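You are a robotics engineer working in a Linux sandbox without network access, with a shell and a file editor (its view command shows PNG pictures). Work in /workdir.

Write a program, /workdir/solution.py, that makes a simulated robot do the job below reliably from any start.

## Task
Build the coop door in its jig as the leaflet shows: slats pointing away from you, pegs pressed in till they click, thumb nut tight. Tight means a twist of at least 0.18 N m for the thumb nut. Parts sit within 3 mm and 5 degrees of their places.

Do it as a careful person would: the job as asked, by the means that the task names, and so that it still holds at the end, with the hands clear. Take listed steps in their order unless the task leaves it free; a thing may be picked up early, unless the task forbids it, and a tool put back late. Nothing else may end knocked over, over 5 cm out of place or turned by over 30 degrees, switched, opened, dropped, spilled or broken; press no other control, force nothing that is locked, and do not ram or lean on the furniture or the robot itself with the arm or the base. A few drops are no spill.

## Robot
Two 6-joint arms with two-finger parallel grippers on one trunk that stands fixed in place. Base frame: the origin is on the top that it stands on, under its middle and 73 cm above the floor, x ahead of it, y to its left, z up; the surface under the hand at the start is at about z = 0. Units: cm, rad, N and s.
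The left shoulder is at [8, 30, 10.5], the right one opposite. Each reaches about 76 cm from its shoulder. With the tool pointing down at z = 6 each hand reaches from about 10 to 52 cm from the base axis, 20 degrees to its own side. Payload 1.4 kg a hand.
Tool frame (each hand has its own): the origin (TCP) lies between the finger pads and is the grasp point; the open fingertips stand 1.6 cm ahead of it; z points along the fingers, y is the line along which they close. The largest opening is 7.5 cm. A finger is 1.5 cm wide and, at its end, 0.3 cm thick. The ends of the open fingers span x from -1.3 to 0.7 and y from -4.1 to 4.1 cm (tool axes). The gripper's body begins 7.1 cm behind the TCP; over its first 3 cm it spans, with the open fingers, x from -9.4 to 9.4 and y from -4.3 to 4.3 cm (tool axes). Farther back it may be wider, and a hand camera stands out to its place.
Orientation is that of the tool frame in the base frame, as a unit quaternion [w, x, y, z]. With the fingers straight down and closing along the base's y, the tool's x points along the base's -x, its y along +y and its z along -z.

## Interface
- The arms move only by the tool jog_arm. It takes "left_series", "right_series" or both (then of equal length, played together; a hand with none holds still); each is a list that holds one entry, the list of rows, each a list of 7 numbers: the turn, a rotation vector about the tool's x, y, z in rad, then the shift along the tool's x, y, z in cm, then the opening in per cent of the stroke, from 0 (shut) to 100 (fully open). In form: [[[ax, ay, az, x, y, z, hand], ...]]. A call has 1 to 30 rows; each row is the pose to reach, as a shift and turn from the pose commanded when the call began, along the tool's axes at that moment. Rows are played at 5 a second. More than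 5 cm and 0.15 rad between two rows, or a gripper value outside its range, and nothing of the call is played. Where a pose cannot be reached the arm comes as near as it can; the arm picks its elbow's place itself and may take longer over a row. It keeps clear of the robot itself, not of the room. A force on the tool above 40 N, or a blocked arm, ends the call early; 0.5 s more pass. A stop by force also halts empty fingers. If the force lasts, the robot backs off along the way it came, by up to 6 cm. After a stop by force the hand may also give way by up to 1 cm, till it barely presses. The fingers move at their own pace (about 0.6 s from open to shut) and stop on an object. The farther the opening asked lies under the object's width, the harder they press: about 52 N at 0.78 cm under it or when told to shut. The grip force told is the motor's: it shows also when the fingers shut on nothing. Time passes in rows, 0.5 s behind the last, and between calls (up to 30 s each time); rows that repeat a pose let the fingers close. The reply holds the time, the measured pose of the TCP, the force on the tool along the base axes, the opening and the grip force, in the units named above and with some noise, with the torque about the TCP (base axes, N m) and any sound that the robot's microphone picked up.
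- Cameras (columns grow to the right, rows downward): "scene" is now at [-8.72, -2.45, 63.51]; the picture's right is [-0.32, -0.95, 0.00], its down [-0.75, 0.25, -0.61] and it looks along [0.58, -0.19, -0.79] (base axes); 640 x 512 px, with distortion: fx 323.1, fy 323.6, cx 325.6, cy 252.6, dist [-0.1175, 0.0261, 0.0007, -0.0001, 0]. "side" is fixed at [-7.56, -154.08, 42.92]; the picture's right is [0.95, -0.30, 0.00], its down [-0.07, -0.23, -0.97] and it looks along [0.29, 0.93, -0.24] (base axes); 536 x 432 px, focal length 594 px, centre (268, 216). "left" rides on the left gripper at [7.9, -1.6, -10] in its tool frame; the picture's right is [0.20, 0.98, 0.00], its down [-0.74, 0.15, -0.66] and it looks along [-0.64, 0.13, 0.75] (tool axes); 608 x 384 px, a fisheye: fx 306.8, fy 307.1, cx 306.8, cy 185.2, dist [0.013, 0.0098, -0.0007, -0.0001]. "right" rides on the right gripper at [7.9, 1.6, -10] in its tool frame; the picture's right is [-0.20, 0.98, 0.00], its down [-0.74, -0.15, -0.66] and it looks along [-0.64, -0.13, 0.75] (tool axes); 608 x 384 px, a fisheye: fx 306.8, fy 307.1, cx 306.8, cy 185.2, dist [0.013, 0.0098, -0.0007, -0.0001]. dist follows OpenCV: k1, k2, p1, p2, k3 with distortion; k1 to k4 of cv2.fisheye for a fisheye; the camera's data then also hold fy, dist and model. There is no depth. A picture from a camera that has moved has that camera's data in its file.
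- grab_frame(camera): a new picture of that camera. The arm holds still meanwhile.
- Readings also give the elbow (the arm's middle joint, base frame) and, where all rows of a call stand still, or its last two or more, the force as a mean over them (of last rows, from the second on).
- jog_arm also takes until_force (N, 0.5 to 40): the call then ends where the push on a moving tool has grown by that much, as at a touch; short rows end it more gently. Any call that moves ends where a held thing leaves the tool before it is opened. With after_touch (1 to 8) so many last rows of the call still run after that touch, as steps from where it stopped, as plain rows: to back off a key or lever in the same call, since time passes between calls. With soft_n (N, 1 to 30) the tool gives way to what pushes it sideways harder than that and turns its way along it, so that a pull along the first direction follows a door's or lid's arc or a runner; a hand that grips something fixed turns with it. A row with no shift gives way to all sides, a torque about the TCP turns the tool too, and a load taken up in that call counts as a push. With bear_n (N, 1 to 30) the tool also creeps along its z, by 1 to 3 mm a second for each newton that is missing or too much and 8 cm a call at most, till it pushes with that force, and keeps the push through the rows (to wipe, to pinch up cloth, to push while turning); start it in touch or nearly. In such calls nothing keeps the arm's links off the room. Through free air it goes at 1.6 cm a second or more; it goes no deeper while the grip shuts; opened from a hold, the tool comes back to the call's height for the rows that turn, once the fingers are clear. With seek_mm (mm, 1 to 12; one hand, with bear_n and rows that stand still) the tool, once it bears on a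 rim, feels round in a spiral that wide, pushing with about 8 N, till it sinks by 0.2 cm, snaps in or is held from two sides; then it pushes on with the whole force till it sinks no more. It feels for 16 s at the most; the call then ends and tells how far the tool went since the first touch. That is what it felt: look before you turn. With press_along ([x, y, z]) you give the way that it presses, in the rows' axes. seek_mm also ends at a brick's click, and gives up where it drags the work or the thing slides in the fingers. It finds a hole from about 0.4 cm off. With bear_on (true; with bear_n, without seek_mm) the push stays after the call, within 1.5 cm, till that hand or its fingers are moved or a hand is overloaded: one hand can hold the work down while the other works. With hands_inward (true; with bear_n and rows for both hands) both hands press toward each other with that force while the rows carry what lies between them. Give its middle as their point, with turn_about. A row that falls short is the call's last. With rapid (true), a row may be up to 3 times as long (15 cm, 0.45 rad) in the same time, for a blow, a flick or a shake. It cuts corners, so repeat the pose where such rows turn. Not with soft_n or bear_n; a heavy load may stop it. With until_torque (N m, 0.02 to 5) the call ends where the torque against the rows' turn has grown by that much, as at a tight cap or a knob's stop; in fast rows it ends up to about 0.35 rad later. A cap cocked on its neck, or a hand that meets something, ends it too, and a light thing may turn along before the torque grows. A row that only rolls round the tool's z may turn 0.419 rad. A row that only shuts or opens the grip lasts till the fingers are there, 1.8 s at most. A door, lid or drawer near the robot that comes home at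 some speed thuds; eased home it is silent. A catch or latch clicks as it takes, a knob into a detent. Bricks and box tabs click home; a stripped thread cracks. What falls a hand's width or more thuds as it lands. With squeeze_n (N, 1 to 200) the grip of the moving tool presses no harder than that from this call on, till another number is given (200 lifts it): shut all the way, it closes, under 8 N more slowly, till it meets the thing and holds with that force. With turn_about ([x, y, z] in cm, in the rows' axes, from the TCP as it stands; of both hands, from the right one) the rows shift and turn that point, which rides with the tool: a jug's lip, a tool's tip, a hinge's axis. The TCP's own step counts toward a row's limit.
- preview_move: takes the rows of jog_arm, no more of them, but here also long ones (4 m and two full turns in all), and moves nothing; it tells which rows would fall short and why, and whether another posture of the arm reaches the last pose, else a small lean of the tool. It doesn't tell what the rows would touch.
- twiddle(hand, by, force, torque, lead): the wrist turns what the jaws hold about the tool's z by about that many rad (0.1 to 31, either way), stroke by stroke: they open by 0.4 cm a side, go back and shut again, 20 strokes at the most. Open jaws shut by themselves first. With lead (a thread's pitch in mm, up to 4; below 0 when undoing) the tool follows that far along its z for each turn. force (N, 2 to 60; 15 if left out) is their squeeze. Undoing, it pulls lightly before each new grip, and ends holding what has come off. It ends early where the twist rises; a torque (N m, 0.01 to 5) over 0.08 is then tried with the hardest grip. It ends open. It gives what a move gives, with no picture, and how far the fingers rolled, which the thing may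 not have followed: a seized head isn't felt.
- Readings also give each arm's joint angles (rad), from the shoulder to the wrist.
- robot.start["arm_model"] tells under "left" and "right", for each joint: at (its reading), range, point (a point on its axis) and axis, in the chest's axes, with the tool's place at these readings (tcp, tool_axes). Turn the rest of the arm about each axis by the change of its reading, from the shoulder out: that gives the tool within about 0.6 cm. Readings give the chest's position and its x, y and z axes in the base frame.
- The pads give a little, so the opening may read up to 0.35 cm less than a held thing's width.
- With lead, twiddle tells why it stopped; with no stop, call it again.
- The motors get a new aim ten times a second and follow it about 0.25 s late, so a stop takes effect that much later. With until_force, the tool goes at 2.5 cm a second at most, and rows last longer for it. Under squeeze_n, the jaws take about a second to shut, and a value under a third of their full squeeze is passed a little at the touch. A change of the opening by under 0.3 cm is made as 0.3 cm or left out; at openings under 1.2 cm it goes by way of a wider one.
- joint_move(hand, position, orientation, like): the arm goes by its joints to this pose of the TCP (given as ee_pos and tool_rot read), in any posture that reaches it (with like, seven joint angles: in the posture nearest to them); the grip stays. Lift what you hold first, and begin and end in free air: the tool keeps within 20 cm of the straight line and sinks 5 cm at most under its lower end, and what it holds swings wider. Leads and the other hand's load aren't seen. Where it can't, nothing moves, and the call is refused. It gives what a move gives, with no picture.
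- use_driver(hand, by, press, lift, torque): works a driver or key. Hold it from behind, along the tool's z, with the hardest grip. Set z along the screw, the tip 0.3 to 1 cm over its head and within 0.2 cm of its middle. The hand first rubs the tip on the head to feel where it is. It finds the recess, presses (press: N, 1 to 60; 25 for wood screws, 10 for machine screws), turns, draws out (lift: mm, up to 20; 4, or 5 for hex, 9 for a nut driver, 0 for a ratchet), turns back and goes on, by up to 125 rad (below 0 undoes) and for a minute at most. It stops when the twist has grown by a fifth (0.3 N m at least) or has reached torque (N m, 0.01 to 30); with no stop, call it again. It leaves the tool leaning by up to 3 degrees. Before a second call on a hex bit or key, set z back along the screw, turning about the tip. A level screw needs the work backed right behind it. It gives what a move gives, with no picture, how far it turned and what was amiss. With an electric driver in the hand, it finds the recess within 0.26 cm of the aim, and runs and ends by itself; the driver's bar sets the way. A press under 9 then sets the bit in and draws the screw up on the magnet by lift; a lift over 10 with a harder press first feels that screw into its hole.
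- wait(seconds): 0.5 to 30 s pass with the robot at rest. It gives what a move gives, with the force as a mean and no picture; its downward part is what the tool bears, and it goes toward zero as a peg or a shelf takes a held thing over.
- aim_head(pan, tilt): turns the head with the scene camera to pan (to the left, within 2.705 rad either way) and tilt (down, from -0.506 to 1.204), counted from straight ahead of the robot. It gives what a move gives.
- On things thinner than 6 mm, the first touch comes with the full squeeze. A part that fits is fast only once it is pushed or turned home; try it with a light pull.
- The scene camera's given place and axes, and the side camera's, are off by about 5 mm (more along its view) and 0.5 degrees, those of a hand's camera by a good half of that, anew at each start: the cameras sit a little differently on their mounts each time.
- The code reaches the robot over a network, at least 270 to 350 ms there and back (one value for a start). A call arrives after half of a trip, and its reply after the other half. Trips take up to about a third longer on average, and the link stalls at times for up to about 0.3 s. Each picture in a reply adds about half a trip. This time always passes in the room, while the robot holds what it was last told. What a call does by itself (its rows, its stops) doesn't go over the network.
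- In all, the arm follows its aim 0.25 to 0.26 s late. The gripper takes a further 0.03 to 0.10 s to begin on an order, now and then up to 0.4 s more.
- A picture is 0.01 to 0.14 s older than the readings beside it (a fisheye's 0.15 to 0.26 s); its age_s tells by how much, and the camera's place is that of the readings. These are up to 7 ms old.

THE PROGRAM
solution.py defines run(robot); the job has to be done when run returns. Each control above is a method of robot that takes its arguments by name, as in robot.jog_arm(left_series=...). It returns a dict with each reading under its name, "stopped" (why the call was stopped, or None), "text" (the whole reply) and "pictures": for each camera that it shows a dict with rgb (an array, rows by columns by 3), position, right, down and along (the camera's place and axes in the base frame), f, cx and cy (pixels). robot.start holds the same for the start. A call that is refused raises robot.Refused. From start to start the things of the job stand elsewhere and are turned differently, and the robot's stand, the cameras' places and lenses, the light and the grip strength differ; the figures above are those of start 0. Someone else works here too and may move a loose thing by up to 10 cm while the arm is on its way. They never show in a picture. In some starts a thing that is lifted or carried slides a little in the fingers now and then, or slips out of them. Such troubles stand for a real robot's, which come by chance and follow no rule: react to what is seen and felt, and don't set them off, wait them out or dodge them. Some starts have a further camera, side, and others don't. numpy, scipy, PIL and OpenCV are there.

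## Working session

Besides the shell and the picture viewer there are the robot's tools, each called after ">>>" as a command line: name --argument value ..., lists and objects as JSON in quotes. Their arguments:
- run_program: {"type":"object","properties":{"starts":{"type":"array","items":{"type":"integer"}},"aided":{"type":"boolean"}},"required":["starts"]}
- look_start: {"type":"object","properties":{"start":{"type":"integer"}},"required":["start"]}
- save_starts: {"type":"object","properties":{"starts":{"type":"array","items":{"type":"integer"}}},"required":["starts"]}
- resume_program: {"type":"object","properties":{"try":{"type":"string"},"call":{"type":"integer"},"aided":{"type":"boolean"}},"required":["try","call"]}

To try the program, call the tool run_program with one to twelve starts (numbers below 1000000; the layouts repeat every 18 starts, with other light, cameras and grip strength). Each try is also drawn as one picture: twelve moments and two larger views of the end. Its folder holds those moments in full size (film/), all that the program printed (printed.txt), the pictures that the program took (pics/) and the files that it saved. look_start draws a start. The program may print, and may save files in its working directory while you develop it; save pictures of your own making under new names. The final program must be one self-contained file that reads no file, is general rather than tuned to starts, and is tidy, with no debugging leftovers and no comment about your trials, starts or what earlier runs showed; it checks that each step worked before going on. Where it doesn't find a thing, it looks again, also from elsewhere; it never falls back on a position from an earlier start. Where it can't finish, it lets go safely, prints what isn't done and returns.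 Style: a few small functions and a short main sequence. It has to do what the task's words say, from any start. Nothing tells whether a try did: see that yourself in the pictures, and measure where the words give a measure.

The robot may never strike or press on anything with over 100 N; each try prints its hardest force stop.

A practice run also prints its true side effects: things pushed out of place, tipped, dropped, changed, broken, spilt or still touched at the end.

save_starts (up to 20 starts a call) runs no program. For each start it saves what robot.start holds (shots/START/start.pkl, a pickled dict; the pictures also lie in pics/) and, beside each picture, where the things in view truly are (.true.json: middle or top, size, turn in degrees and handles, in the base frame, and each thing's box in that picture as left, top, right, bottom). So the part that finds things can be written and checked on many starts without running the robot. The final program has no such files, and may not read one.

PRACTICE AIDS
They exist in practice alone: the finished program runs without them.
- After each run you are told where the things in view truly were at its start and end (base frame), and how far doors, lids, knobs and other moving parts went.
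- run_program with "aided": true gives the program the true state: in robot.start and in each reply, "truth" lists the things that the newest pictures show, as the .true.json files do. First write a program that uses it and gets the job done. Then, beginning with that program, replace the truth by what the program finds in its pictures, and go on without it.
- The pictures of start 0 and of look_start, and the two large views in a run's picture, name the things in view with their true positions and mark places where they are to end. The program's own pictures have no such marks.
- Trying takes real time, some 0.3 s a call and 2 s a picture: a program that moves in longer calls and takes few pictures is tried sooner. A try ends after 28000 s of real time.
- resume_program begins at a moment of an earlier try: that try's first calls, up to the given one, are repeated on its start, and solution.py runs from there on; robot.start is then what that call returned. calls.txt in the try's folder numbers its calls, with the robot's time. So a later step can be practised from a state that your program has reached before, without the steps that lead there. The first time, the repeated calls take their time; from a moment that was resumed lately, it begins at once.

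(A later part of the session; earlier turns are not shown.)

```bash
cd /workdir && cat src/25_hand.py src/30_arm.py src/60_plan.py
```

```text
# ---------------------------------------------------------------- the hand's shape, in the tool frame

# Cuts through a finger: z, and there its ends along x and its thickness.
FINGER = np.array([[1.6, -0.3, 0.7, 0.25], [0.8, -0.95, 0.7, 0.35], [0, -1.5, 0.7, 0.47], [-1.3, -2.4, 0.7, 0.72],
                   [-2.4, -3.6, 0.7, 1.15], [-3.5, -5.5, 0.7, 1.6], [-4.3, -7.3, 0.7, 1.9], [-5.2, -9.4, 0.7, 2.3],
                   [-7, -9.4, 0.7, 2.4]])
PAD = np.array([0.15, 0, 1.12])      # the middle of the pads' ends
# Balls (middle, radius) round the gripper's body and its camera's stalk.
BODY = np.array([[-4.4, 0, -10.5, 4.5], [-4.4, 0, -15, 3.8], [-0.5, 0, -9.5, 3], [-7, 0, -9, 3], [4, 0, -10.7, 1.8]])


def finger_points(opening, across=2):
    """Points on both fingers, by finger and cut."""
    return np.array([[[[x, side * (opening / 2 + y), z] for x in np.linspace(back, front, across) for y in (0, thick)]
                      for z, back, front, thick in FINGER] for side in (-1, 1)])


def hide_hand(view, hand, opening):
    for finger in finger_points(opening):
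        for cuts in (finger[:4], finger[3:]):
            view.hide(carry(hand, cuts.reshape(-1, 3)))
    view.clear[int(0.8 * len(view.clear)):] = 0


def pinch(x, y, z, yaw=0.0, tilt=0.0):
    """The tool pose that has the pads' ends at this point."""
    return tool(x, y, z, yaw, tilt) @ pose(-PAD)


# ---------------------------------------------------------------- arms

JOINTS = [0, 1, 3, 4, 5, 6]
FRICTION = np.array([2.5, 4, 3, 7, 7, 10]) * 1e-3      # how far each joint trails its aim, rad
SHAKE = np.r_[np.repeat(np.linspace(2.2, 0.6, 8) * np.resize([1, -1], 8), 2), 0, 0]
# What an arm's readings are off by, as typical sizes: joint zeros, sag per N m, stand, camera mount, play.
ZEROS, SAG, STAND, MOUNT, PLAY = (slice(i, i + 6) for i in range(0, 30, 6))
SPREAD = np.r_[0.012, 0.02, 0.02, 0.04, 0.04, 0.05, 1e-6, 0.001, 0.001, 0.01, 0.01, 0.005, 2, 2, 0.8, 0.015, 0.015, 1e-6,
               [0.25] * 3, [0.005] * 3, [1e-6] * 3, [0.002] * 3]


class Arm:
    """One arm, driven in true poses by way of its fitted errors."""

    def __init__(self, robot, side):
        self.robot, self.side, self.reply = robot, side, robot.start
        model, chest = robot.start["arm_model"][side], np.array(robot.start["chest position"])
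        self.zero, self.limits = np.array(model["at"])[JOINTS], np.array(model["range"])[JOINTS].T
        self.points, self.axes = np.array(model["point"])[JOINTS] + chest, np.array(model["axis"])[JOINTS]
        self.axes /= norm(self.axes, axis=1, keepdims=True)
        self.home = from_axes(model["tool_axes"], model["tcp"] + chest)
        self.base = self.points[0]
        self.lens = View(robot.start["pictures"][side])
        self.mount = inv(self.reading()) @ self.lens.pose
        hide_hand(self.lens, self.reading(), 7.5)
        self.errors = np.zeros(len(SPREAD))
        self.q = self.joints(self.reading(), self.zero)      # the joint angles last aimed at
        self.opening, self.tone, self.sounds = 7.5, None, ""
        self.barred = np.zeros((0, 6))      # joint angles at which it was stopped in free air

    def read(self, name):
        return self.reply[f"{self.side}_{name}"]

    def reading(self):
        return pose(self.read("ee_pos"), Rotation.from_quat(np.roll(self.read("tool_rot"), -1)).as_rotvec())

    def chain(self, q):
        """Tool pose, joint places and joint axes of the ideal arm."""
        M, places, axes = np.eye(4), [], []
        for i, (point, axis) in enumerate(zip(self.points, self.axes)):
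            link = pose(turn=(q[..., i] - self.zero[i])[..., None] * axis)
            link[..., :3, 3] = point - link[..., :3, :3] @ point
            M = M @ link
            places.append(M[..., :3, :3] @ point + M[..., :3, 3])
            axes.append(M[..., :3, :3] @ axis)
        return M @ self.home, np.stack(places, -2), np.stack(axes, -2)

    def joints(self, goal, q, rounds=4):
        """Joint angles that bring the ideal arm nearest to the goal, starting from q."""
        q = np.broadcast_to(q, goal.shape[:-2] + (6,))
        for _ in range(rounds):
            M, places, axes = self.chain(q)
            turn = np.cross(M[..., :3, :3], goal[..., :3, :3], axis=-2).sum(-1) / 2
            miss = np.concatenate([goal[..., :3, 3] - M[..., :3, 3], 20 * turn], -1)
            rates = np.concatenate([np.cross(axes, M[..., None, :3, 3] - places), 20 * axes], -1)
            step = np.linalg.solve(rates @ np.swapaxes(rates, -1, -2) + 0.2 * np.eye(6), rates @ miss[..., None])[..., 0]
            step /= np.maximum(1, np.abs(step).max(-1, keepdims=True) / 0.5)
            q = np.clip(q + step, self.limits[0] + 0.03, self.limits[1] - 0.03)
        return q

    def weight(self, q):
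        """The torque of the arm's own weight at each joint, N m."""
        M, places, axes = self.chain(q)
        lumps = [(1, 1.3, places[..., 1:3, :].mean(-2)), (2, 0.9, places[..., 2:4, :].mean(-2)),
                 (3, 0.47, places[..., 4, :]), (4, 0.37, places[..., 5, :]), (5, 0.75, carry(M, [[-2, 0, -9]])[..., 0, :])]
        return sum((np.arange(6) <= last) * (axes * np.cross(at[..., None, :] - places, [0, 0, -0.098 * mass])).sum(-1)
                   for last, mass, at in lumps)

    def stand(self, errors):
        return pose(self.base + errors[STAND][:3], errors[STAND][3:]) @ pose(-self.base)

    def true(self, q, errors=None, weight=None):
        """Where the tool really is at these joint readings."""
        errors = self.errors if errors is None else errors
        weight = self.weight(q) if weight is None else weight
        return self.stand(errors) @ self.chain(q + errors[ZEROS] + errors[SAG] * weight + errors[PLAY] * np.tanh(weight / 0.05))[0]

    def eye(self, errors=None):
        """The hand camera's pose in the tool frame."""
        errors = self.errors if errors is None else errors
        return self.mount @ pose(errors[MOUNT][:3], errors[MOUNT][3:])

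    def solve(self, goal, q=None):
        """Joint readings that truly bring the tool to the goal, and whether they do."""
        if q is None:
            way = goal[..., :2, 3] - 18 * goal[..., :2, 2] - self.base[:2]
            bearing = np.arctan2(way[..., 1], way[..., 0])
            roll = np.radians(wrap(np.degrees(bearing - np.arctan2(-goal[..., 0, 1], goal[..., 1, 1]))))
            mirror = self.axes[0, 2]
            q = np.stack(np.broadcast_arrays(mirror * bearing, 0.4, 1.3, 0.9, 1.57, mirror * np.clip(roll, -1.9, 1.9)), -1)
        for rounds in (6, 6, 3):
            q = self.joints(goal @ inv(self.true(q)) @ self.chain(q)[0], q, rounds)
        return q, np.abs((self.true(q) - goal) * [20, 20, 20, 1]).max((-1, -2)) < 0.03

    def aim(self):
        """The true pose last aimed at."""
        return self.true(self.q)

    def where(self):
        """The true pose by the last reading."""
        return self.true(self.joints(self.reading(), self.q))

    def play(self, rows, **options):
        """Runs rows of joint angles. False if the arm was stopped on the way."""
        for first in range(0, len(rows), 30):
            part = np.array(rows[first:first + 30])
            steps = twist(inv(self.chain(self.q)[0]) @ self.chain(part)[0])
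            series = np.c_[steps, np.full(len(part), self.opening / 7.5 * 100)].tolist()
            self.q = part[-1]
            self.reply = self.robot.jog_arm(**{self.side + "_series": [series]}, **options)
            self.sounds += str(self.reply.get("heard", ""))
            if self.reply["stopped"] or "out of reach" in self.reply["text"]:
                self.sync()
                if "left the tool" in str(self.reply["stopped"]):
                    raise Lost
                return False
        return True

    def sync(self, share=1.0):
        """Draws the joint angles last aimed at toward those that are read."""
        self.q = self.q + share * (self.joints(self.reading(), self.q, 8) - self.q)

    def rows(self, waypoints, pace):
        """Rows from the present aim through joint waypoints, at most pace cm apart."""
        rows = [self.q]
        for q in waypoints:
            step = np.diff(self.chain(np.linspace(rows[-1], q, 9))[0], axis=0)
            need = max(norm(step[:, :3, 3], axis=1).max() / pace, norm(step[:, :3, :3], axis=(1, 2)).max() / 0.17)
            rows += list(np.linspace(rows[-1], q, int(8 * need) + 2)[1:])
        return rows[1:]

    def shake(self, q, size=1.0):
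        """Rows that rock the joints about q, less and less, so that friction leaves them there."""
        return list(q + size * SHAKE[:, None] * FRICTION * [1, 1, -1, 1, 1, 1])

    def follow(self, waypoints, pace=3.0, settle=False):
        """Goes through joint waypoints in free air."""
        rows = self.rows(waypoints, pace)
        if not self.play(rows + (self.shake(rows[-1]) if settle else rows[-1:])):
            return False
        if settle:
            self.sync(0.6)
        return True

    def line(self, goal):
        """Joint waypoints of the straight way to the goal."""
        begin = self.aim()
        whole = twist(inv(begin) @ goal)
        parts = np.linspace(0, 1, int(max(norm(whole[3:]) / 3, norm(whole[:3]) / 0.12)) + 2)[1:, None]
        return list(self.solve(begin @ pose(parts * whole[3:], parts * whole[:3]), self.q)[0])

    def move(self, goal, pace=3.0, settle=False):
        return self.follow(self.line(goal), pace, settle)

    def settle(self, goal, pace=1.5, within=0.1):
        """Comes to rest at the goal, in free air. Returns how far off it is."""
        for limit in (within, 0.3, 0):
            self.move(goal, pace, True)
            off = norm((self.where() - goal)[:3, 3])
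            if not limit < off < 0.9 or self.read("wrist_force")[2] > 7:
                break
        return off

    def grip(self, opening, **options):
        self.opening = opening
        self.play([self.q] * 5, **options)
        return self.read("gripper_width")

    def shut(self):
        """Shuts the fingers, gently at first so as not to tip the thing between them."""
        self.grip(0, squeeze_n=6)
        return self.grip(0, squeeze_n=200)

    def snap(self):
        """A picture of the hand's camera, with its true pose and the joint readings that go with it."""
        view = View(self.robot.grab_frame(camera=self.side)["pictures"][self.side])
        view.q = self.joints(view.pose @ inv(self.mount), self.q)
        view.pose = self.true(view.q) @ self.eye()
        return view


# ---------------------------------------------------------------- planning

def gaps(points, solids):
    """Each point's distance from the nearest solid (a pose, and points whose bounding box it fills)."""
    least, spread = np.full(points.shape[:-1], 8.0), points.reshape(-1, 3)
    low, high = spread.min(0) - 8, spread.max(0) + 8
    for M, corners in solids:
        if (carry(M, corners).min(0) < high).all() and (carry(M, corners).max(0) > low).all():
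            out = np.abs(carry(inv(M), points) - (corners.min(0) + corners.max(0)) / 2) - np.ptp(corners, axis=0) / 2
            least = np.minimum(least, norm(np.maximum(out, 0), axis=-1) + np.minimum(out.max(-1), 0))
    return least


def skin(kind):
    """Points along the edges of a kind's bounding box."""
    corners = box(*np.transpose([kind.points.min(0), kind.points.max(0)]))
    return np.concatenate(np.linspace(corners[:4], corners[4:], int(kind.length / 1.2) + 2))


def clearance(arm, q, opening, solids, cargo=np.zeros((0, 3)), tips_free=0.0):
    """The least room round the arm, its hand and its cargo (points in the tool frame) at each set of joint angles.

    The lowest 'tips_free' cm of room over the table are not asked of the fingers and the cargo.
    """
    near = np.r_[finger_points(opening, 3).reshape(-1, 3), cargo]
    balls = np.r_[np.c_[near, np.zeros(len(near))], BODY, [[*arm.mount[:3, 3] + [0.6, 0, -0.7], 1.9]]]
    places = carry(arm.stand(arm.errors), arm.chain(q)[1])
    links = np.stack([places[:, 4], places[:, 3], 0.7 * places[:, 3] + 0.3 * places[:, 2]], 1)
    points = np.concatenate([carry(arm.true(q), balls[:, :3]), links], 1)
    floor = points[..., 2] + np.r_[np.full(len(near), tips_free), np.zeros(points.shape[1] - len(near))]
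    upper_arm = norm(points[:, :, None] - np.linspace(places[:, 1], places[:, 2], 8, axis=1)[:, None], axis=3).min(2) - 4.5
    room = np.min([gaps(points, solids), floor, WALL - points[..., 1], upper_arm], 0) - np.r_[balls[:, 3], 3.8, 3.8, 3.2]
    return room.min(1) - 3 * (np.abs(q[:, None] - arm.barred).max(2) < 0.15).any(1)


def leeway(arm, q):
    """How far the nearest joint is from the end of its range, in degrees."""
    return np.degrees(np.minimum(q - arm.limits[0], arm.limits[1] - q).min(-1))


def route(arm, end, solids, cargo):
    """Joint waypoints to the joint angles 'end': straight there if that is clear, else over the top or drawn in."""
    ends = np.array([arm.q, end])
    poses, worst = arm.true(ends), []
    tops = [arm.solve(up(np.maximum(height - poses[:, 2, 3], 0)) @ poses, ends)[0] for height in (8, 10, 12, 14, 16)]
    routes = [[end]] + [[*top, end] for top in tops]
    routes += [[top[0], *(np.r_[q[0], 0.1, 1.6, 1.1, q[4:]] for q in top), top[1], end] for top in tops[::2]]
    rooms = clearance(arm, ends, arm.opening, solids, cargo)
    for waypoints in routes:
        rows = np.array(arm.rows(waypoints, 1.2))
        wanted = (rooms - 0.2 + 0.15 * norm(arm.true(rows)[:, None, :3, 3] - poses[:, :3, 3], axis=2)).min(1)
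        worst.append((clearance(arm, rows, arm.opening, solids, cargo) - np.minimum(wanted, 2)).min())
        if worst[-1] > 0:
            break
    return routes[int(np.argmax(worst))]


def rate(arm, tools, opening, solids):
    """How good each tool pose is to work at: room round it (1 cm counts in full) and joint range. Below 0 is unfit."""
    q, reached = arm.solve(tools)
    above, also = arm.solve(up(HOVER) @ tools, q)
    score, good = np.full(len(tools), -9.0), reached & also
    if good.any():
        room = clearance(arm, q[good], opening, solids, tips_free=0.9)
        room = np.minimum(room, clearance(arm, (q + above)[good] / 2, opening, solids))
        score[good] = np.minimum(room, 1) + 12 * np.minimum(room - 0.25, 0)
        score[good] -= np.clip(1 - np.minimum(leeway(arm, q), leeway(arm, above))[good] / 12, 0, 1) * 0.3
    return score


def grips(places, gap, yaws, tilts, leans=0):
    """Tool poses, in a thing's axes, for every mix of places along it, yaws, tilts and leans, with a gap under the fingers."""
    x, yaw, tilt, lean = combos(places, yaws, tilts, leans)
    tools = flat(x, 0, 0, yaw) @ about(0, lean) @ pinch(0, 0, 0, 0, tilt)
    return up(gap - carry(tools, finger_points(2.2).reshape(-1, 3))[..., 2].min(1)) @ tools


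HOVER = 3.5
HEAD = carry(PEG_LYING, [[0, 0, 3.2]])[0]
# The grips with which each kind is built in, best first, and those that only serve to lay it down elsewhere.
WORK_GRIPS = {BRACE: grips(0, 0.3, [0, 180], [15, 25, 5]), SLAT: grips(-4, 0.2, 0, [15, 8, 22]),
              PEG: grips(HEAD[0], 0.05, 0, 42), BUTTON: grips(0, 0.2, [0, 180], [10, 0, 20]),
              NUT: tool(0, 0, 2.2, np.arange(22.5, 360, 45))}
SPARE_GRIPS = {BRACE: grips([0, -3, 3, -6, 6], 0.35, [0, 180], [0, 20, 35, -15]),
               SLAT: grips([0, -3, 3, -6, 6], 0.3, [0, 180], [0, 20, 35]),
               PEG: np.r_[grips(HEAD[0], 0.05, [0, 180, 20, -20, 160, -160, 40, -40, 140, -140], [0, 15, -20, 30, 44], [0, -20, 20]),
                          grips(0.7, -0.05, [0, 180, 20, -20, 160, -160, 40, -40, 140, -140], [0, 15, 30]),
                          grips(0, -0.1, [90, -90], [0, 15, -15, 30, 44])],
               BUTTON: np.r_[grips([0, -2, 2], 0.25, [0, 180, 25, -25, 155, -155], [0, 20, -20, 35, 44]),
                             grips(0, 0.25, [90, -90], [0, 20, 35, 44])],
               NUT: grips(0, 0.3, np.arange(22.5, 360, 45), [0, 20, -20, 35, 44])}


def span(kind, grip):
    """The opening that just takes in a kind between the fingers of a grip."""
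    pieces = [carry(inv(grip), piece) - PAD for piece in kind.pieces]
    steps = np.linspace(0, 1, int(3 * kind.length))[:, None, None, None]
    x, y, _ = np.concatenate([(p + steps * (p[:, None] - p)).reshape(-1, 3) for p in pieces]).T
    return 2 * np.abs(y[np.abs(x) < 0.8]).max()


class Plan:
    """How to take a thing: the arm, the grip in the thing's axes, the opening, and the spot to lay or drag it to, if any."""

    def __init__(self, score, arm=None, grip=None, opening=None, spot=None, drag=False):
        self.score, self.arm, self.grip, self.opening, self.spot, self.drag = score, arm, grip, opening, spot, drag


def best_of(plans):
    return max(plans, key=lambda plan: plan.score)


def plan_grip(arm, kind, M, solids):
    """The best work grip on a thing at M."""
    work, opening = WORK_GRIPS[kind], kind.width + 1.3
    score = rate(arm, M @ work, opening, solids) - np.linspace(0, 0.03, len(work))
    return Plan(score.max(), arm, work[score.argmax()], opening)


def free_spots(arm, kind, solids):
    """Free places on the table where the arm could take such a thing with a work grip, and their scores."""
    bearing, radius, turn = combos(np.arange(-100, 91, 5), np.arange(22, 46, 3), np.arange(-90, 91, 30 if kind.length < 9 else 15))
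    spots = flat(*(arm.base[:2, None] + radius * [np.cos(np.radians(bearing)), np.sin(np.radians(bearing))]), 0, bearing + turn)
    points = carry(spots, skin(kind))
    inland = np.minimum(points[..., :2] - TABLE[0], TABLE[1] - points[..., :2]).min((1, 2)) - 4
    room = np.minimum(gaps(points, solids).min(1), inland)
    keep = np.argsort(np.random.default_rng(0).random(len(room)) - np.minimum(room, 3.5))[:min(500, (room > 1).sum())]
    worth = np.minimum(room[keep] / 3, rate(arm, spots[keep] @ WORK_GRIPS[kind][0], kind.width + 1.3, solids))
    return spots[keep][worth > 0.3], worth[worth > 0.3]


def plan_relay(builder, arms, kind, M, solids):
    """The best way for one of the arms to move a thing from M to a spot from which the builder can build it in."""
    (spots, worth), spare, best = free_spots(builder, kind, solids), SPARE_GRIPS[kind], Plan(-9)
    spans = np.round([span(kind, grip) for grip in spare], 1)
    awkward = (np.abs(spare[:, 0, 1]) * 0.6 * (kind is not NUT) + np.abs(spare[:, 2, 1]) * 1.2 + (1 + spare[:, 2, 2]) / 2
               + np.abs(carry(spare, [PAD])[:, 0, 0] - HEAD[0] * (kind is PEG)) / 30)
    for arm, margin in [(arm, margin) for arm in arms for margin in (1.3, 0.6) if len(spots)]:
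        openings, taking = np.minimum(spans + margin + (arm.side == "left"), 7.5), np.zeros(len(spare))
        for opening in np.unique(openings):
            taking[openings == opening] = rate(arm, M @ spare[openings == opening], opening, solids)
        taking = np.minimum(taking, margin - 0.3) - awkward
        for i in np.argsort(-taking)[:12]:
            if taking[i] > best.score + 0.05:
                laying = np.minimum(rate(arm, spots @ spare[i], openings[i], solids), worth)
                score = taking[i] + np.minimum(laying - 0.5, 0) + 0.2 * (laying - 1) - norm(spots[:, :2, 3] - M[:2, 3], axis=1) / 300
                best = best_of([best, Plan(score.max(), arm, spare[i], openings[i], spots[score.argmax()])])
    return best


def plan_drag(arm, kind, M, solids):
    """The best way to draw a thing a little toward free room and into reach, with the fingers' ends on its top."""
    ways = flat(*circle(1, 16).T[..., None] * [0.5, 1.5, 3])
    rooms = gaps(carry(ways @ M, skin(kind)), solids).min(2)
    far = norm((ways[:, -1] @ M)[:, :2, 3] - arm.base[:2], axis=1)
    gains = np.minimum(rooms, [0.3, 1, 2.5]) @ [5, 1, 0.4] - np.maximum(far - 42, 0) / 5
    places = HEAD[0] if kind is PEG else kind.length * np.array([0, -0.15, 0.15, -0.3, 0.3, -0.4, 0.4])
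    touches = up(kind.height) @ grips(places, 0, np.arange(0, 360, 20), [0, 15, 30, 44])
    awkward = (1 + touches[:, 2, 2]) / 2 + np.abs(touches[:, 0, 3]) / 30 + np.abs(touches[:, 0, 1]) * (kind is PEG)
    touching, plans = rate(arm, M @ touches, 0.9, solids), []
    for i in np.argsort(-gains)[:5]:
        score = np.minimum(touching, rate(arm, ways[i, -1] @ M @ touches, 0.9, solids)) - awkward + gains[i] - gains.max()
        plans.append(Plan(score.max() / 2 - 1.8, arm, touches[score.argmax()], 0.9, ways[i, -1] @ M, True))
    return best_of(plans)


def lookouts(arm, points, solids, near, screens=()):
    """Joint angles from which the hand's camera shows the points: past the screens, close, steep and like 'near' first."""
    yaw, tilt, slant, far = combos(np.arange(0, 360, 20), [-15, 0, 20, 40], [15, 27, 40], [16, 20, 25, 31])
    aims = arm.mount[:3, 3] * [1, 0, 1] + far[:, None] * np.c_[-np.sin(np.radians(slant)), 0 * far, np.cos(np.radians(slant))]
    tools = tool(*points.mean(0), yaw, tilt) @ pose(-aims)
    shown = arm.lens.sample(arm.lens.project(carry(inv(tools @ arm.eye()), points)))[1].mean(1)
    score = 4 * shown - far / 20 - np.maximum(tilt + slant - 20, 0) / 50 - norm((tools - near)[:, :3, :3], axis=(1, 2)) / 4
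    rays = np.linspace(points.mean(0), (tools @ arm.eye())[:, :3, 3], 20)[2:8]
    score += np.minimum(gaps(rays, screens).min(0), 1.5)
    q, reached = arm.solve(tools)
    score, q = score[reached], q[reached]
    if len(q):
        score += 5 * np.minimum(clearance(arm, q, 7.5, solids) - 1.8, 0)
    return q[np.argsort(-score)]
```

```bash
cd /workdir && cat src/70_bench.py src/75_carry.py
```

```text
# ---------------------------------------------------------------- the bench: what lies where

POLE, FOOT, FOOT_PLATE = box((-5, 5), (-5, 5), (0, 12)), box((-4.5, 4.5), (-4.5, 4.5), (0, 15)), box((-4, 4), (-10, 10), (0, 0.4))
OVER_PLATE = box((-4, 4), (-10, 10), (3, 4.5))      # where the robot doesn't let a hand go
PARKED = {"left": [0, -0.3, 1.6, 0.6, 1.57, 0], "right": [-1.3, -0.3, 1.6, 0.6, 1.57, 0]}
# Views for measuring an arm and searching the table: bearing and distance from its foot, height, yaw from the bearing, tilt.
FRAME_VIEWS = [(4, -7, 14, -20, 0), (4, -5, 14, 0, 12), (8, -3, 12, -60, 0), (-5, -3, 12, 70, 0), (0, -1, 12, -95, -25),
               (5, 2, 12, 95, -35), (0, 3, 12, 0, 38)]      # bearing and distance count from the frame's
TABLE_VIEWS = {"right": [(-12, 24, 14, 0, 0), (-20, 42, 13, 0, 20), (-15, 48, 13, 40, 25), (-28, 32, 12, -80, 0), (-35, 46, 13, 0, 30),
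                         (-35, 52, 13, 0, 25), (-38, 24, 13, 0, 5), (-48, 38, 12, 70, 25), (-55, 42, 13, 0, 15), (-45, 52, 11, -20, 25),
                         (-62, 24, 14, 0, 0), (-75, 32, 12, -80, 20), (-82, 36, 12, 0, 30), (-92, 24, 13, 0, 0), (-60, 26, 12, 90, 0),
                         (-20, 22, 12, -90, 0), (40, 18, 13, -60, 0), (30, 22, 13, 90, 0)],
               "left": [(-20, 24, 14, 0, 5), (-35, 30, 14, 0, 0), (-5, 22, 14, 0, 0), (-5, 36, 12, 0, 30), (-10, 42, 13, 0, 10),
                        (-20, 36, 13, -70, 0), (-12, 30, 11, -95, -10), (-30, 26, 13, 60, 10), (-28, 40, 10, 20, 40), (-42, 36, 13, 0, 0)]}


class Bench:
    def __init__(self, robot):
        self.robot, self.things, self.frame, self.stud = robot, [], None, None
        self.held, self.standing, self.in_doubt = None, None, False
        self.right, self.left = self.arms = Arm(robot, "right"), Arm(robot, "left")
        self.stands = [(flat(0, 0), POLE)] + [(flat(*arm.base[:2]), part) for arm in self.arms for part in (FOOT, FOOT_PLATE)]
        self.fixed = list(self.stands)

    def all(self, kind):
        return [thing for thing in self.things if thing.kind is kind]

    def solids(self, but=None):
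        return (self.fixed + [(flat(*arm.base[:2]), OVER_PLATE) for arm in self.arms]
                + [(thing.pose, piece) for thing in self.things if thing is not but for piece in thing.kind.pieces])

    def go(self, arm, end, cargo=np.zeros((0, 3)), settle=False):
        """Takes an arm to joint angles, after parking the other one."""
        other = self.left if arm is self.right else self.right
        if end is not PARKED[arm.side]:
            self.park(other)
        for _ in range(3):
            if arm.follow(route(arm, end, self.solids(), cargo), settle=settle):
                return
            arm.barred = np.r_[arm.barred, [arm.q]]
            arm.move(up(3) @ arm.aim(), 1.0)
        arm.barred = np.r_[arm.barred, [end]]
        raise Lost

    def travel(self, arm, goal, cargo=np.zeros((0, 3)), settle=False):
        end = arm.solve(goal)[0]
        if np.abs((arm.true(end) - goal) * [20, 20, 20, 1]).max() > 1:
            raise Lost
        self.go(arm, end, cargo, settle)

    def park(self, arm):
        if np.abs(arm.q - PARKED[arm.side]).max() > 0.05:
            self.go(arm, PARKED[arm.side])

    def snap(self, arm):
        view = arm.snap()
        view.balance(arm.tone)
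        hide_hand(view, view.pose @ inv(arm.eye()), arm.read("gripper_width"))
        return view

    def notice(self, view, kinds):
        """Brings the list of things up to date with a picture. Returns those it shows."""
        shown = []
        for M, corners in self.fixed:
            view.hide(carry(M, corners))
        for kind in kinds:
            for new in find(view, kind):
                old = [thing for thing in self.all(kind) if thing not in shown and same(kind, new.pose, thing.pose)]
                surer = [thing for thing in old if thing.doubt < 0.7 * new.doubt and norm((thing.pose - new.pose)[:3, 3]) < 1.5]
                shown.append(surer[0] if surer else new)
                self.things = [thing for thing in self.things if thing not in old] + shown[-1:]
            for thing in self.all(kind):
                middle = 0.6 * skin(kind) + 0.4 * kind.points.mean(0)
                tones, clear = view.sample(view.pixel(carry(thing.pose, middle))[None])
                near = norm(thing.pose[:3, 3] - view.pose[:3, 3]) < 1.7 * view.pose[2, 3]
                if thing not in shown and near and clear.mean() > 0.9 and kind.likeness(*tones[0].T).mean() < 0.15:
                    self.things.remove(thing)
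        return shown

    def overview(self, pan=-0.25, tilt=0.92):
        """A picture of the head's camera, with the arms out of the way."""
        for arm in self.arms:
            self.park(arm)
        self.robot.aim_head(pan=pan, tilt=tilt)
        view = View(self.robot.grab_frame(camera="scene")["pictures"]["scene"])
        view.balance(table_tone(view))
        return view

    def find_jig(self):
        for pan, tilt in ((-0.25, 0.92), (-0.5, 0.8), (0, 1.0)):
            view = self.overview(pan, tilt)
            frame = find_frame(view)
            leaflet = None if frame is None else find_leaflet(view, frame)
            if leaflet is not None:
                self.frame, self.things = frame, []
                self.fixed = self.stands + [(frame, part) for part in JIG] + [(leaflet, LEAFLET)]
                self.notice(view, [BRACE, SLAT])
                if self.all(SLAT):
                    return
        raise Trouble("the frame, the leaflet and the slats aren't to be seen")

    def tour(self, arm):
        """Pictures of the hand's camera from stations round the arm's foot; the right one's begin with the frame."""
        x, y = self.frame[:2, 3] - arm.base[:2]
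        first = list(np.add(FRAME_VIEWS, [np.degrees(np.arctan2(y, x)), np.hypot(x, y), 0, 0, 0])) if arm is self.right else []
        arm.opening = 7.5
        for bearing, radius, height, yaw, tilt in first + TABLE_VIEWS[arm.side]:
            x, y = arm.base[:2] + radius * np.array([np.cos(np.radians(bearing)), np.sin(np.radians(bearing))])
            q, reached = arm.solve(tool(x, y, height, bearing + yaw, tilt))
            if reached and clearance(arm, q[None], 7.5, self.fixed)[0] > 2:
                self.go(arm, q, settle=True)
                yield arm.snap()

    def measure(self, arm, holes, doubt):
        """Fits an arm's errors on a tour. Returns the tour's pictures."""
        views = list(self.tour(arm))
        arm.tone = np.median([table_tone(view) for view in views], 0)
        for view in views:
            view.balance(arm.tone)
        calibrate(arm, views, holes, doubt)
        for view in views:
            hide_hand(view, view.pose @ inv(arm.eye()), 7.5)
        return views

    def survey(self):
        """Finds the jig and the parts, and measures both arms' errors."""
        self.find_jig()
        holes = np.concatenate([carry(thing.pose, SLAT.holes) for thing in self.all(SLAT)])
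        for view in self.measure(self.left, holes, 0.7):
            self.notice(view, [SLAT])
        for view in self.measure(self.right, carry(self.frame, HOLES), 0.03):
            self.notice(view, [BRACE, PEG, BUTTON, NUT, BLOCK])

    def search(self, kind):
        """Looks all over the table for a kind of thing."""
        self.things = [thing for thing in self.things if thing.kind is not kind]
        self.notice(self.overview(), [BRACE, SLAT])
        for arm in self.arms:
            for view in self.tour(arm) if not self.all(kind) else []:
                view.balance(arm.tone)
                hide_hand(view, view.pose @ inv(arm.eye()), 7.5)
                self.notice(view, KINDS)

    def inspect(self, kind, guesses):
        """Looks at a part that was just built in. Returns its pose, fitted from the best of the guesses."""
        arm = self.right
        arm.opening = 7.5
        stations = lookouts(arm, carry(guesses[0], skin(kind)), self.solids(), arm.aim())
        for reaches in ((0.4, 0.25, 0.15), (1.0, 0.5, 0.25, 0.15)):
            self.go(arm, stations[0], settle=True)
            view = self.snap(arm)
            fits = [fit_pose(view, kind, guess, LYING, reaches, kind is SLAT) for guess in guesses]
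            M, _, agreed = max(fits, key=lambda fit: fit[2])
            print('   inspect', kind.name, ['%.2f' % fit[2] for fit in fits], twist(inv(guesses[0]) @ M) * [57.3, 57.3, 57.3, 1, 1, 1])      # DEV
            if agreed > 0.4:
                return M
            stations = stations[np.abs(stations - stations[0]).max(1) > 0.5]
        raise Trouble(f"the {kind.name} isn't to be seen at its place")

    def look(self, arm, thing, near):
        """Looks at a thing from close by. Returns it as it lies now, or None if it is gone."""
        arm.opening = 7.5
        stations = lookouts(arm, carry(thing.pose, skin(thing.kind)), self.solids(), near, self.fixed)
        for _ in range(3):
            if len(stations):
                self.go(arm, stations[0], settle=True)
                thing.doubt = np.inf
                shown = [new for new in self.notice(self.snap(arm), KINDS if arm is self.right else [SLAT]) if new.kind is thing.kind]
                apart = [norm((new.pose - thing.pose)[:3, 3]) for new in shown]
                if shown and min(apart) < 0.4 * thing.kind.length + 1:
                    return shown[int(np.argmin(apart))]
                if thing not in self.things:
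                    return None
                stations = stations[np.abs(stations - stations[0]).max(1) > 0.5]
        self.things.remove(thing)


# ---------------------------------------------------------------- taking and carrying

EMPTY = 0.35      # fingers that shut further than this hold nothing


class Held:
    """A thing in a hand: its pose in the tool frame, and the opening at which it was gripped."""

    def __init__(self, arm, kind, M):
        self.arm, self.kind, self.pose, self.width, self.seen = arm, kind, M, arm.read("gripper_width"), False

    def there(self):
        return self.arm.read("gripper_width") > EMPTY

    def tool_for(self, goal):
        """The tool pose that puts the thing at the goal."""
        return goal @ inv(self.pose)

    def where(self):
        return self.arm.where() @ self.pose


def measure_hold(bench, freedom):
    """Measures how the held thing sits in the hand, where a picture shows it. Returns the picture."""
    held = bench.held
    view = bench.snap(held.arm)
    hand = view.pose @ inv(held.arm.eye())
    M, shown, agreed = fit_pose(view, held.kind, hand @ held.pose, np.array(freedom), (0.35, 0.25, 0.15))
    print('   hold', held.kind.name, 'shown %.2f agreed %.2f' % (shown, agreed), twist(inv(hand @ held.pose) @ M) * [57.3, 57.3, 57.3, 1, 1, 1])      # DEV
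    held.seen = agreed > 0.4
    if held.seen:
        held.pose = inv(hand) @ M
    return view


def take(bench, arm, kind, M, grip, opening):
    """Shuts the fingers on a thing at M, with a grip given in its axes. None if they don't find it there."""
    arm.opening = opening
    bench.travel(arm, up(HOVER) @ M @ grip)
    if arm.settle(M @ grip, within=0.2) < 0.5:
        width = arm.shut()
        held = Held(arm, kind, inv(grip) @ pose(M[:3, :3].T @ (M @ grip - arm.where())[:3, 3] * [1, 0, 1]))
        print('   take', kind.name, M[:3, 3], round(heading(M)), 'off', (arm.where() - M @ grip)[:3, 3], 'width', held.width)      # DEV
        if EMPTY < width < opening - 0.15:
            bench.held = held
            return held
        arm.grip(opening)
    arm.move(up(HOVER) @ M @ grip, 1.2)


def pick(bench, thing, plan):
    """Grips a loose thing and lifts it. A long one that seems to have been shifted lengthwise gets one more look."""
    held = take(bench, plan.arm, thing.kind, thing.pose, plan.grip, plan.opening)
    if held is None:
        plan.arm.barred = np.r_[plan.arm.barred, [plan.arm.solve(thing.pose @ plan.grip)[0]]]
        raise Lost
    if thing.kind.length > 10:
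        meant = held.pose
        measure_hold(bench, [0.5, 0.1, 0.05, 0, 0.002, 0.01])
        bench.in_doubt = not bench.in_doubt and (not held.seen or norm((meant - held.pose)[:3, 3]) > 0.8)
        held.pose = meant
        if bench.in_doubt:
            let_go(bench)
            raise Lost
    bench.things.remove(thing)
    held.arm.move(up(HOVER) @ held.arm.aim(), 1.2)
    return held


def bring(bench, goal, settle=True):
    """Carries the held thing to a pose in free air."""
    held = bench.held
    if held.there():
        bench.travel(held.arm, held.tool_for(goal), carry(held.pose, skin(held.kind)), settle)
    if not held.there():
        raise Lost


def let_go(bench, margin=1.0):
    held, bench.held = bench.held, None
    held.arm.grip(min(held.width + margin, 7.5))
    held.arm.move(up(HOVER) @ held.arm.aim(), 1.2)


def lay(bench, spot):
    """Puts the held thing down on the table."""
    held = bench.held
    bring(bench, up(HOVER) @ spot, False)
    held.arm.move(held.tool_for(up(0.05) @ spot), 1.0, True)
    bench.things.append(Thing(held.kind, spot))
    let_go(bench, 1.4)


def drag(bench, thing, plan):
    """Draws a thing along the table with the fingers' ends on its top."""
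    arm, begin, end = plan.arm, thing.pose @ plan.grip, plan.spot @ plan.grip
    arm.opening = plan.opening
    bench.travel(arm, up(HOVER) @ begin)
    arm.settle(up(0.4) @ begin)
    for depth in np.arange(0.4, 1.2, 0.15):
        arm.move(up(-depth) @ begin, 0.3)
        print('   drag', depth, (arm.where() - begin)[:3, 3], arm.read('wrist_force'))      # DEV
        if (arm.where() - begin)[2, 3] + depth > 0.24:
            break
    arm.move(up(-depth) @ end, 0.5)
    print('   dragged', (arm.where() - end)[:3, 3], arm.read('wrist_force'))      # DEV
    arm.move(flat(*(end - arm.where())[:2, 3], -depth) @ end, 0.5)
    print('   dragged', (arm.where() - end)[:3, 3], arm.read('wrist_force'))      # DEV
    stop = flat(*(arm.where() - end)[:2, 3]) @ end
    for height, pace in ((-0.3, 0.5), (HOVER, 1.2)):
        arm.move(up(height) @ stop, pace)
    thing.pose = pose((plan.spot - thing.pose)[:3, 3] / 2) @ thing.pose


def free_hand(bench):
    """Lays down what a hand still holds, or notes where it fell."""
    held = bench.held
    if held and held.there():
        held.arm.move(up(HOVER) @ held.arm.aim(), 1.2)
        alike = held.pose @ about(2, np.arange(0.0, 360, held.kind.period))
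        held.pose = alike[norm((WORK_GRIPS[held.kind][0] @ alike)[:, :3, :3] - np.eye(3), axis=(1, 2)).argmin()]
        spots, worth = free_spots(bench.right, held.kind, bench.solids())
        score = np.minimum(rate(held.arm, held.tool_for(spots), held.width + 1.4, bench.solids()), worth)
        lay(bench, spots[(score - norm((spots - held.where())[:, :2, 3], axis=1) / 300).argmax()])
    elif held:
        bench.things.append(Thing(held.kind, flat(*held.where()[:2, 3], 0, heading(held.where()))))
        bench.held = None


def make_plan(bench, thing, arms):
    solids = bench.solids(thing)
    plan = plan_grip(bench.right, thing.kind, thing.pose, solids) if bench.right in arms else Plan(-9)
    if plan.score < 0.25:
        plan = plan_relay(bench.right, arms, thing.kind, thing.pose, solids)
    if plan.score < -1.3:
        plan = best_of([plan] + [plan_drag(arm, thing.kind, thing.pose, solids) for arm in arms])
    if plan.arm and not plan.drag and rate(plan.arm, thing.pose @ plan.grip[None], plan.opening + 1, solids)[0] > 0.6:
        plan.opening = min(plan.opening + 1, 7.5)
    return plan


def choose(bench, kind):
    """The thing of a kind to take next, and how: one that can be built in as it lies, else the easiest to move."""
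    things = sorted(bench.all(kind), key=lambda thing: norm(thing.pose[:2, 3] - bench.frame[:2, 3]))
    direct = [plan_grip(bench.right, kind, thing.pose, bench.solids(thing)).score > 0.25 for thing in things]
    plans = [(None, Plan(-9))]
    for thing in [thing for thing, fit in zip(things, direct) if fit] or things:
        plans.append((thing, make_plan(bench, thing, bench.arms if thing.pose[1, 3] > 0 else [bench.right])))
        if plans[-1][1].score > 0.25:
            break
    return max(plans, key=lambda pair: pair[1].score)


def fetch(bench, kind):
    """Takes a thing of this kind in a work grip, after laying it down more handily where that is needed."""
    for _ in range(8):
        thing, first = choose(bench, kind)
        if first.score < -3:
            bench.search(kind)
            thing, first = choose(bench, kind)
        if first.score < -4.5:
            raise Trouble(f"no {kind.name} is to be found within reach")
        thing = bench.look(first.arm, thing, thing.pose @ first.grip)
        plan = make_plan(bench, thing, [first.arm]) if thing else Plan(-9)
        if plan.score < min(first.score, 0) - 0.4:
            continue
        if plan.drag:
            drag(bench, thing, plan)
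            continue
        held = pick(bench, thing, plan)
        if plan.spot is not None:
            lay(bench, plan.spot)
        elif abs(held.width - kind.width) < 0.65:
            return held
        else:
            free_hand(bench)
    raise Lost
```

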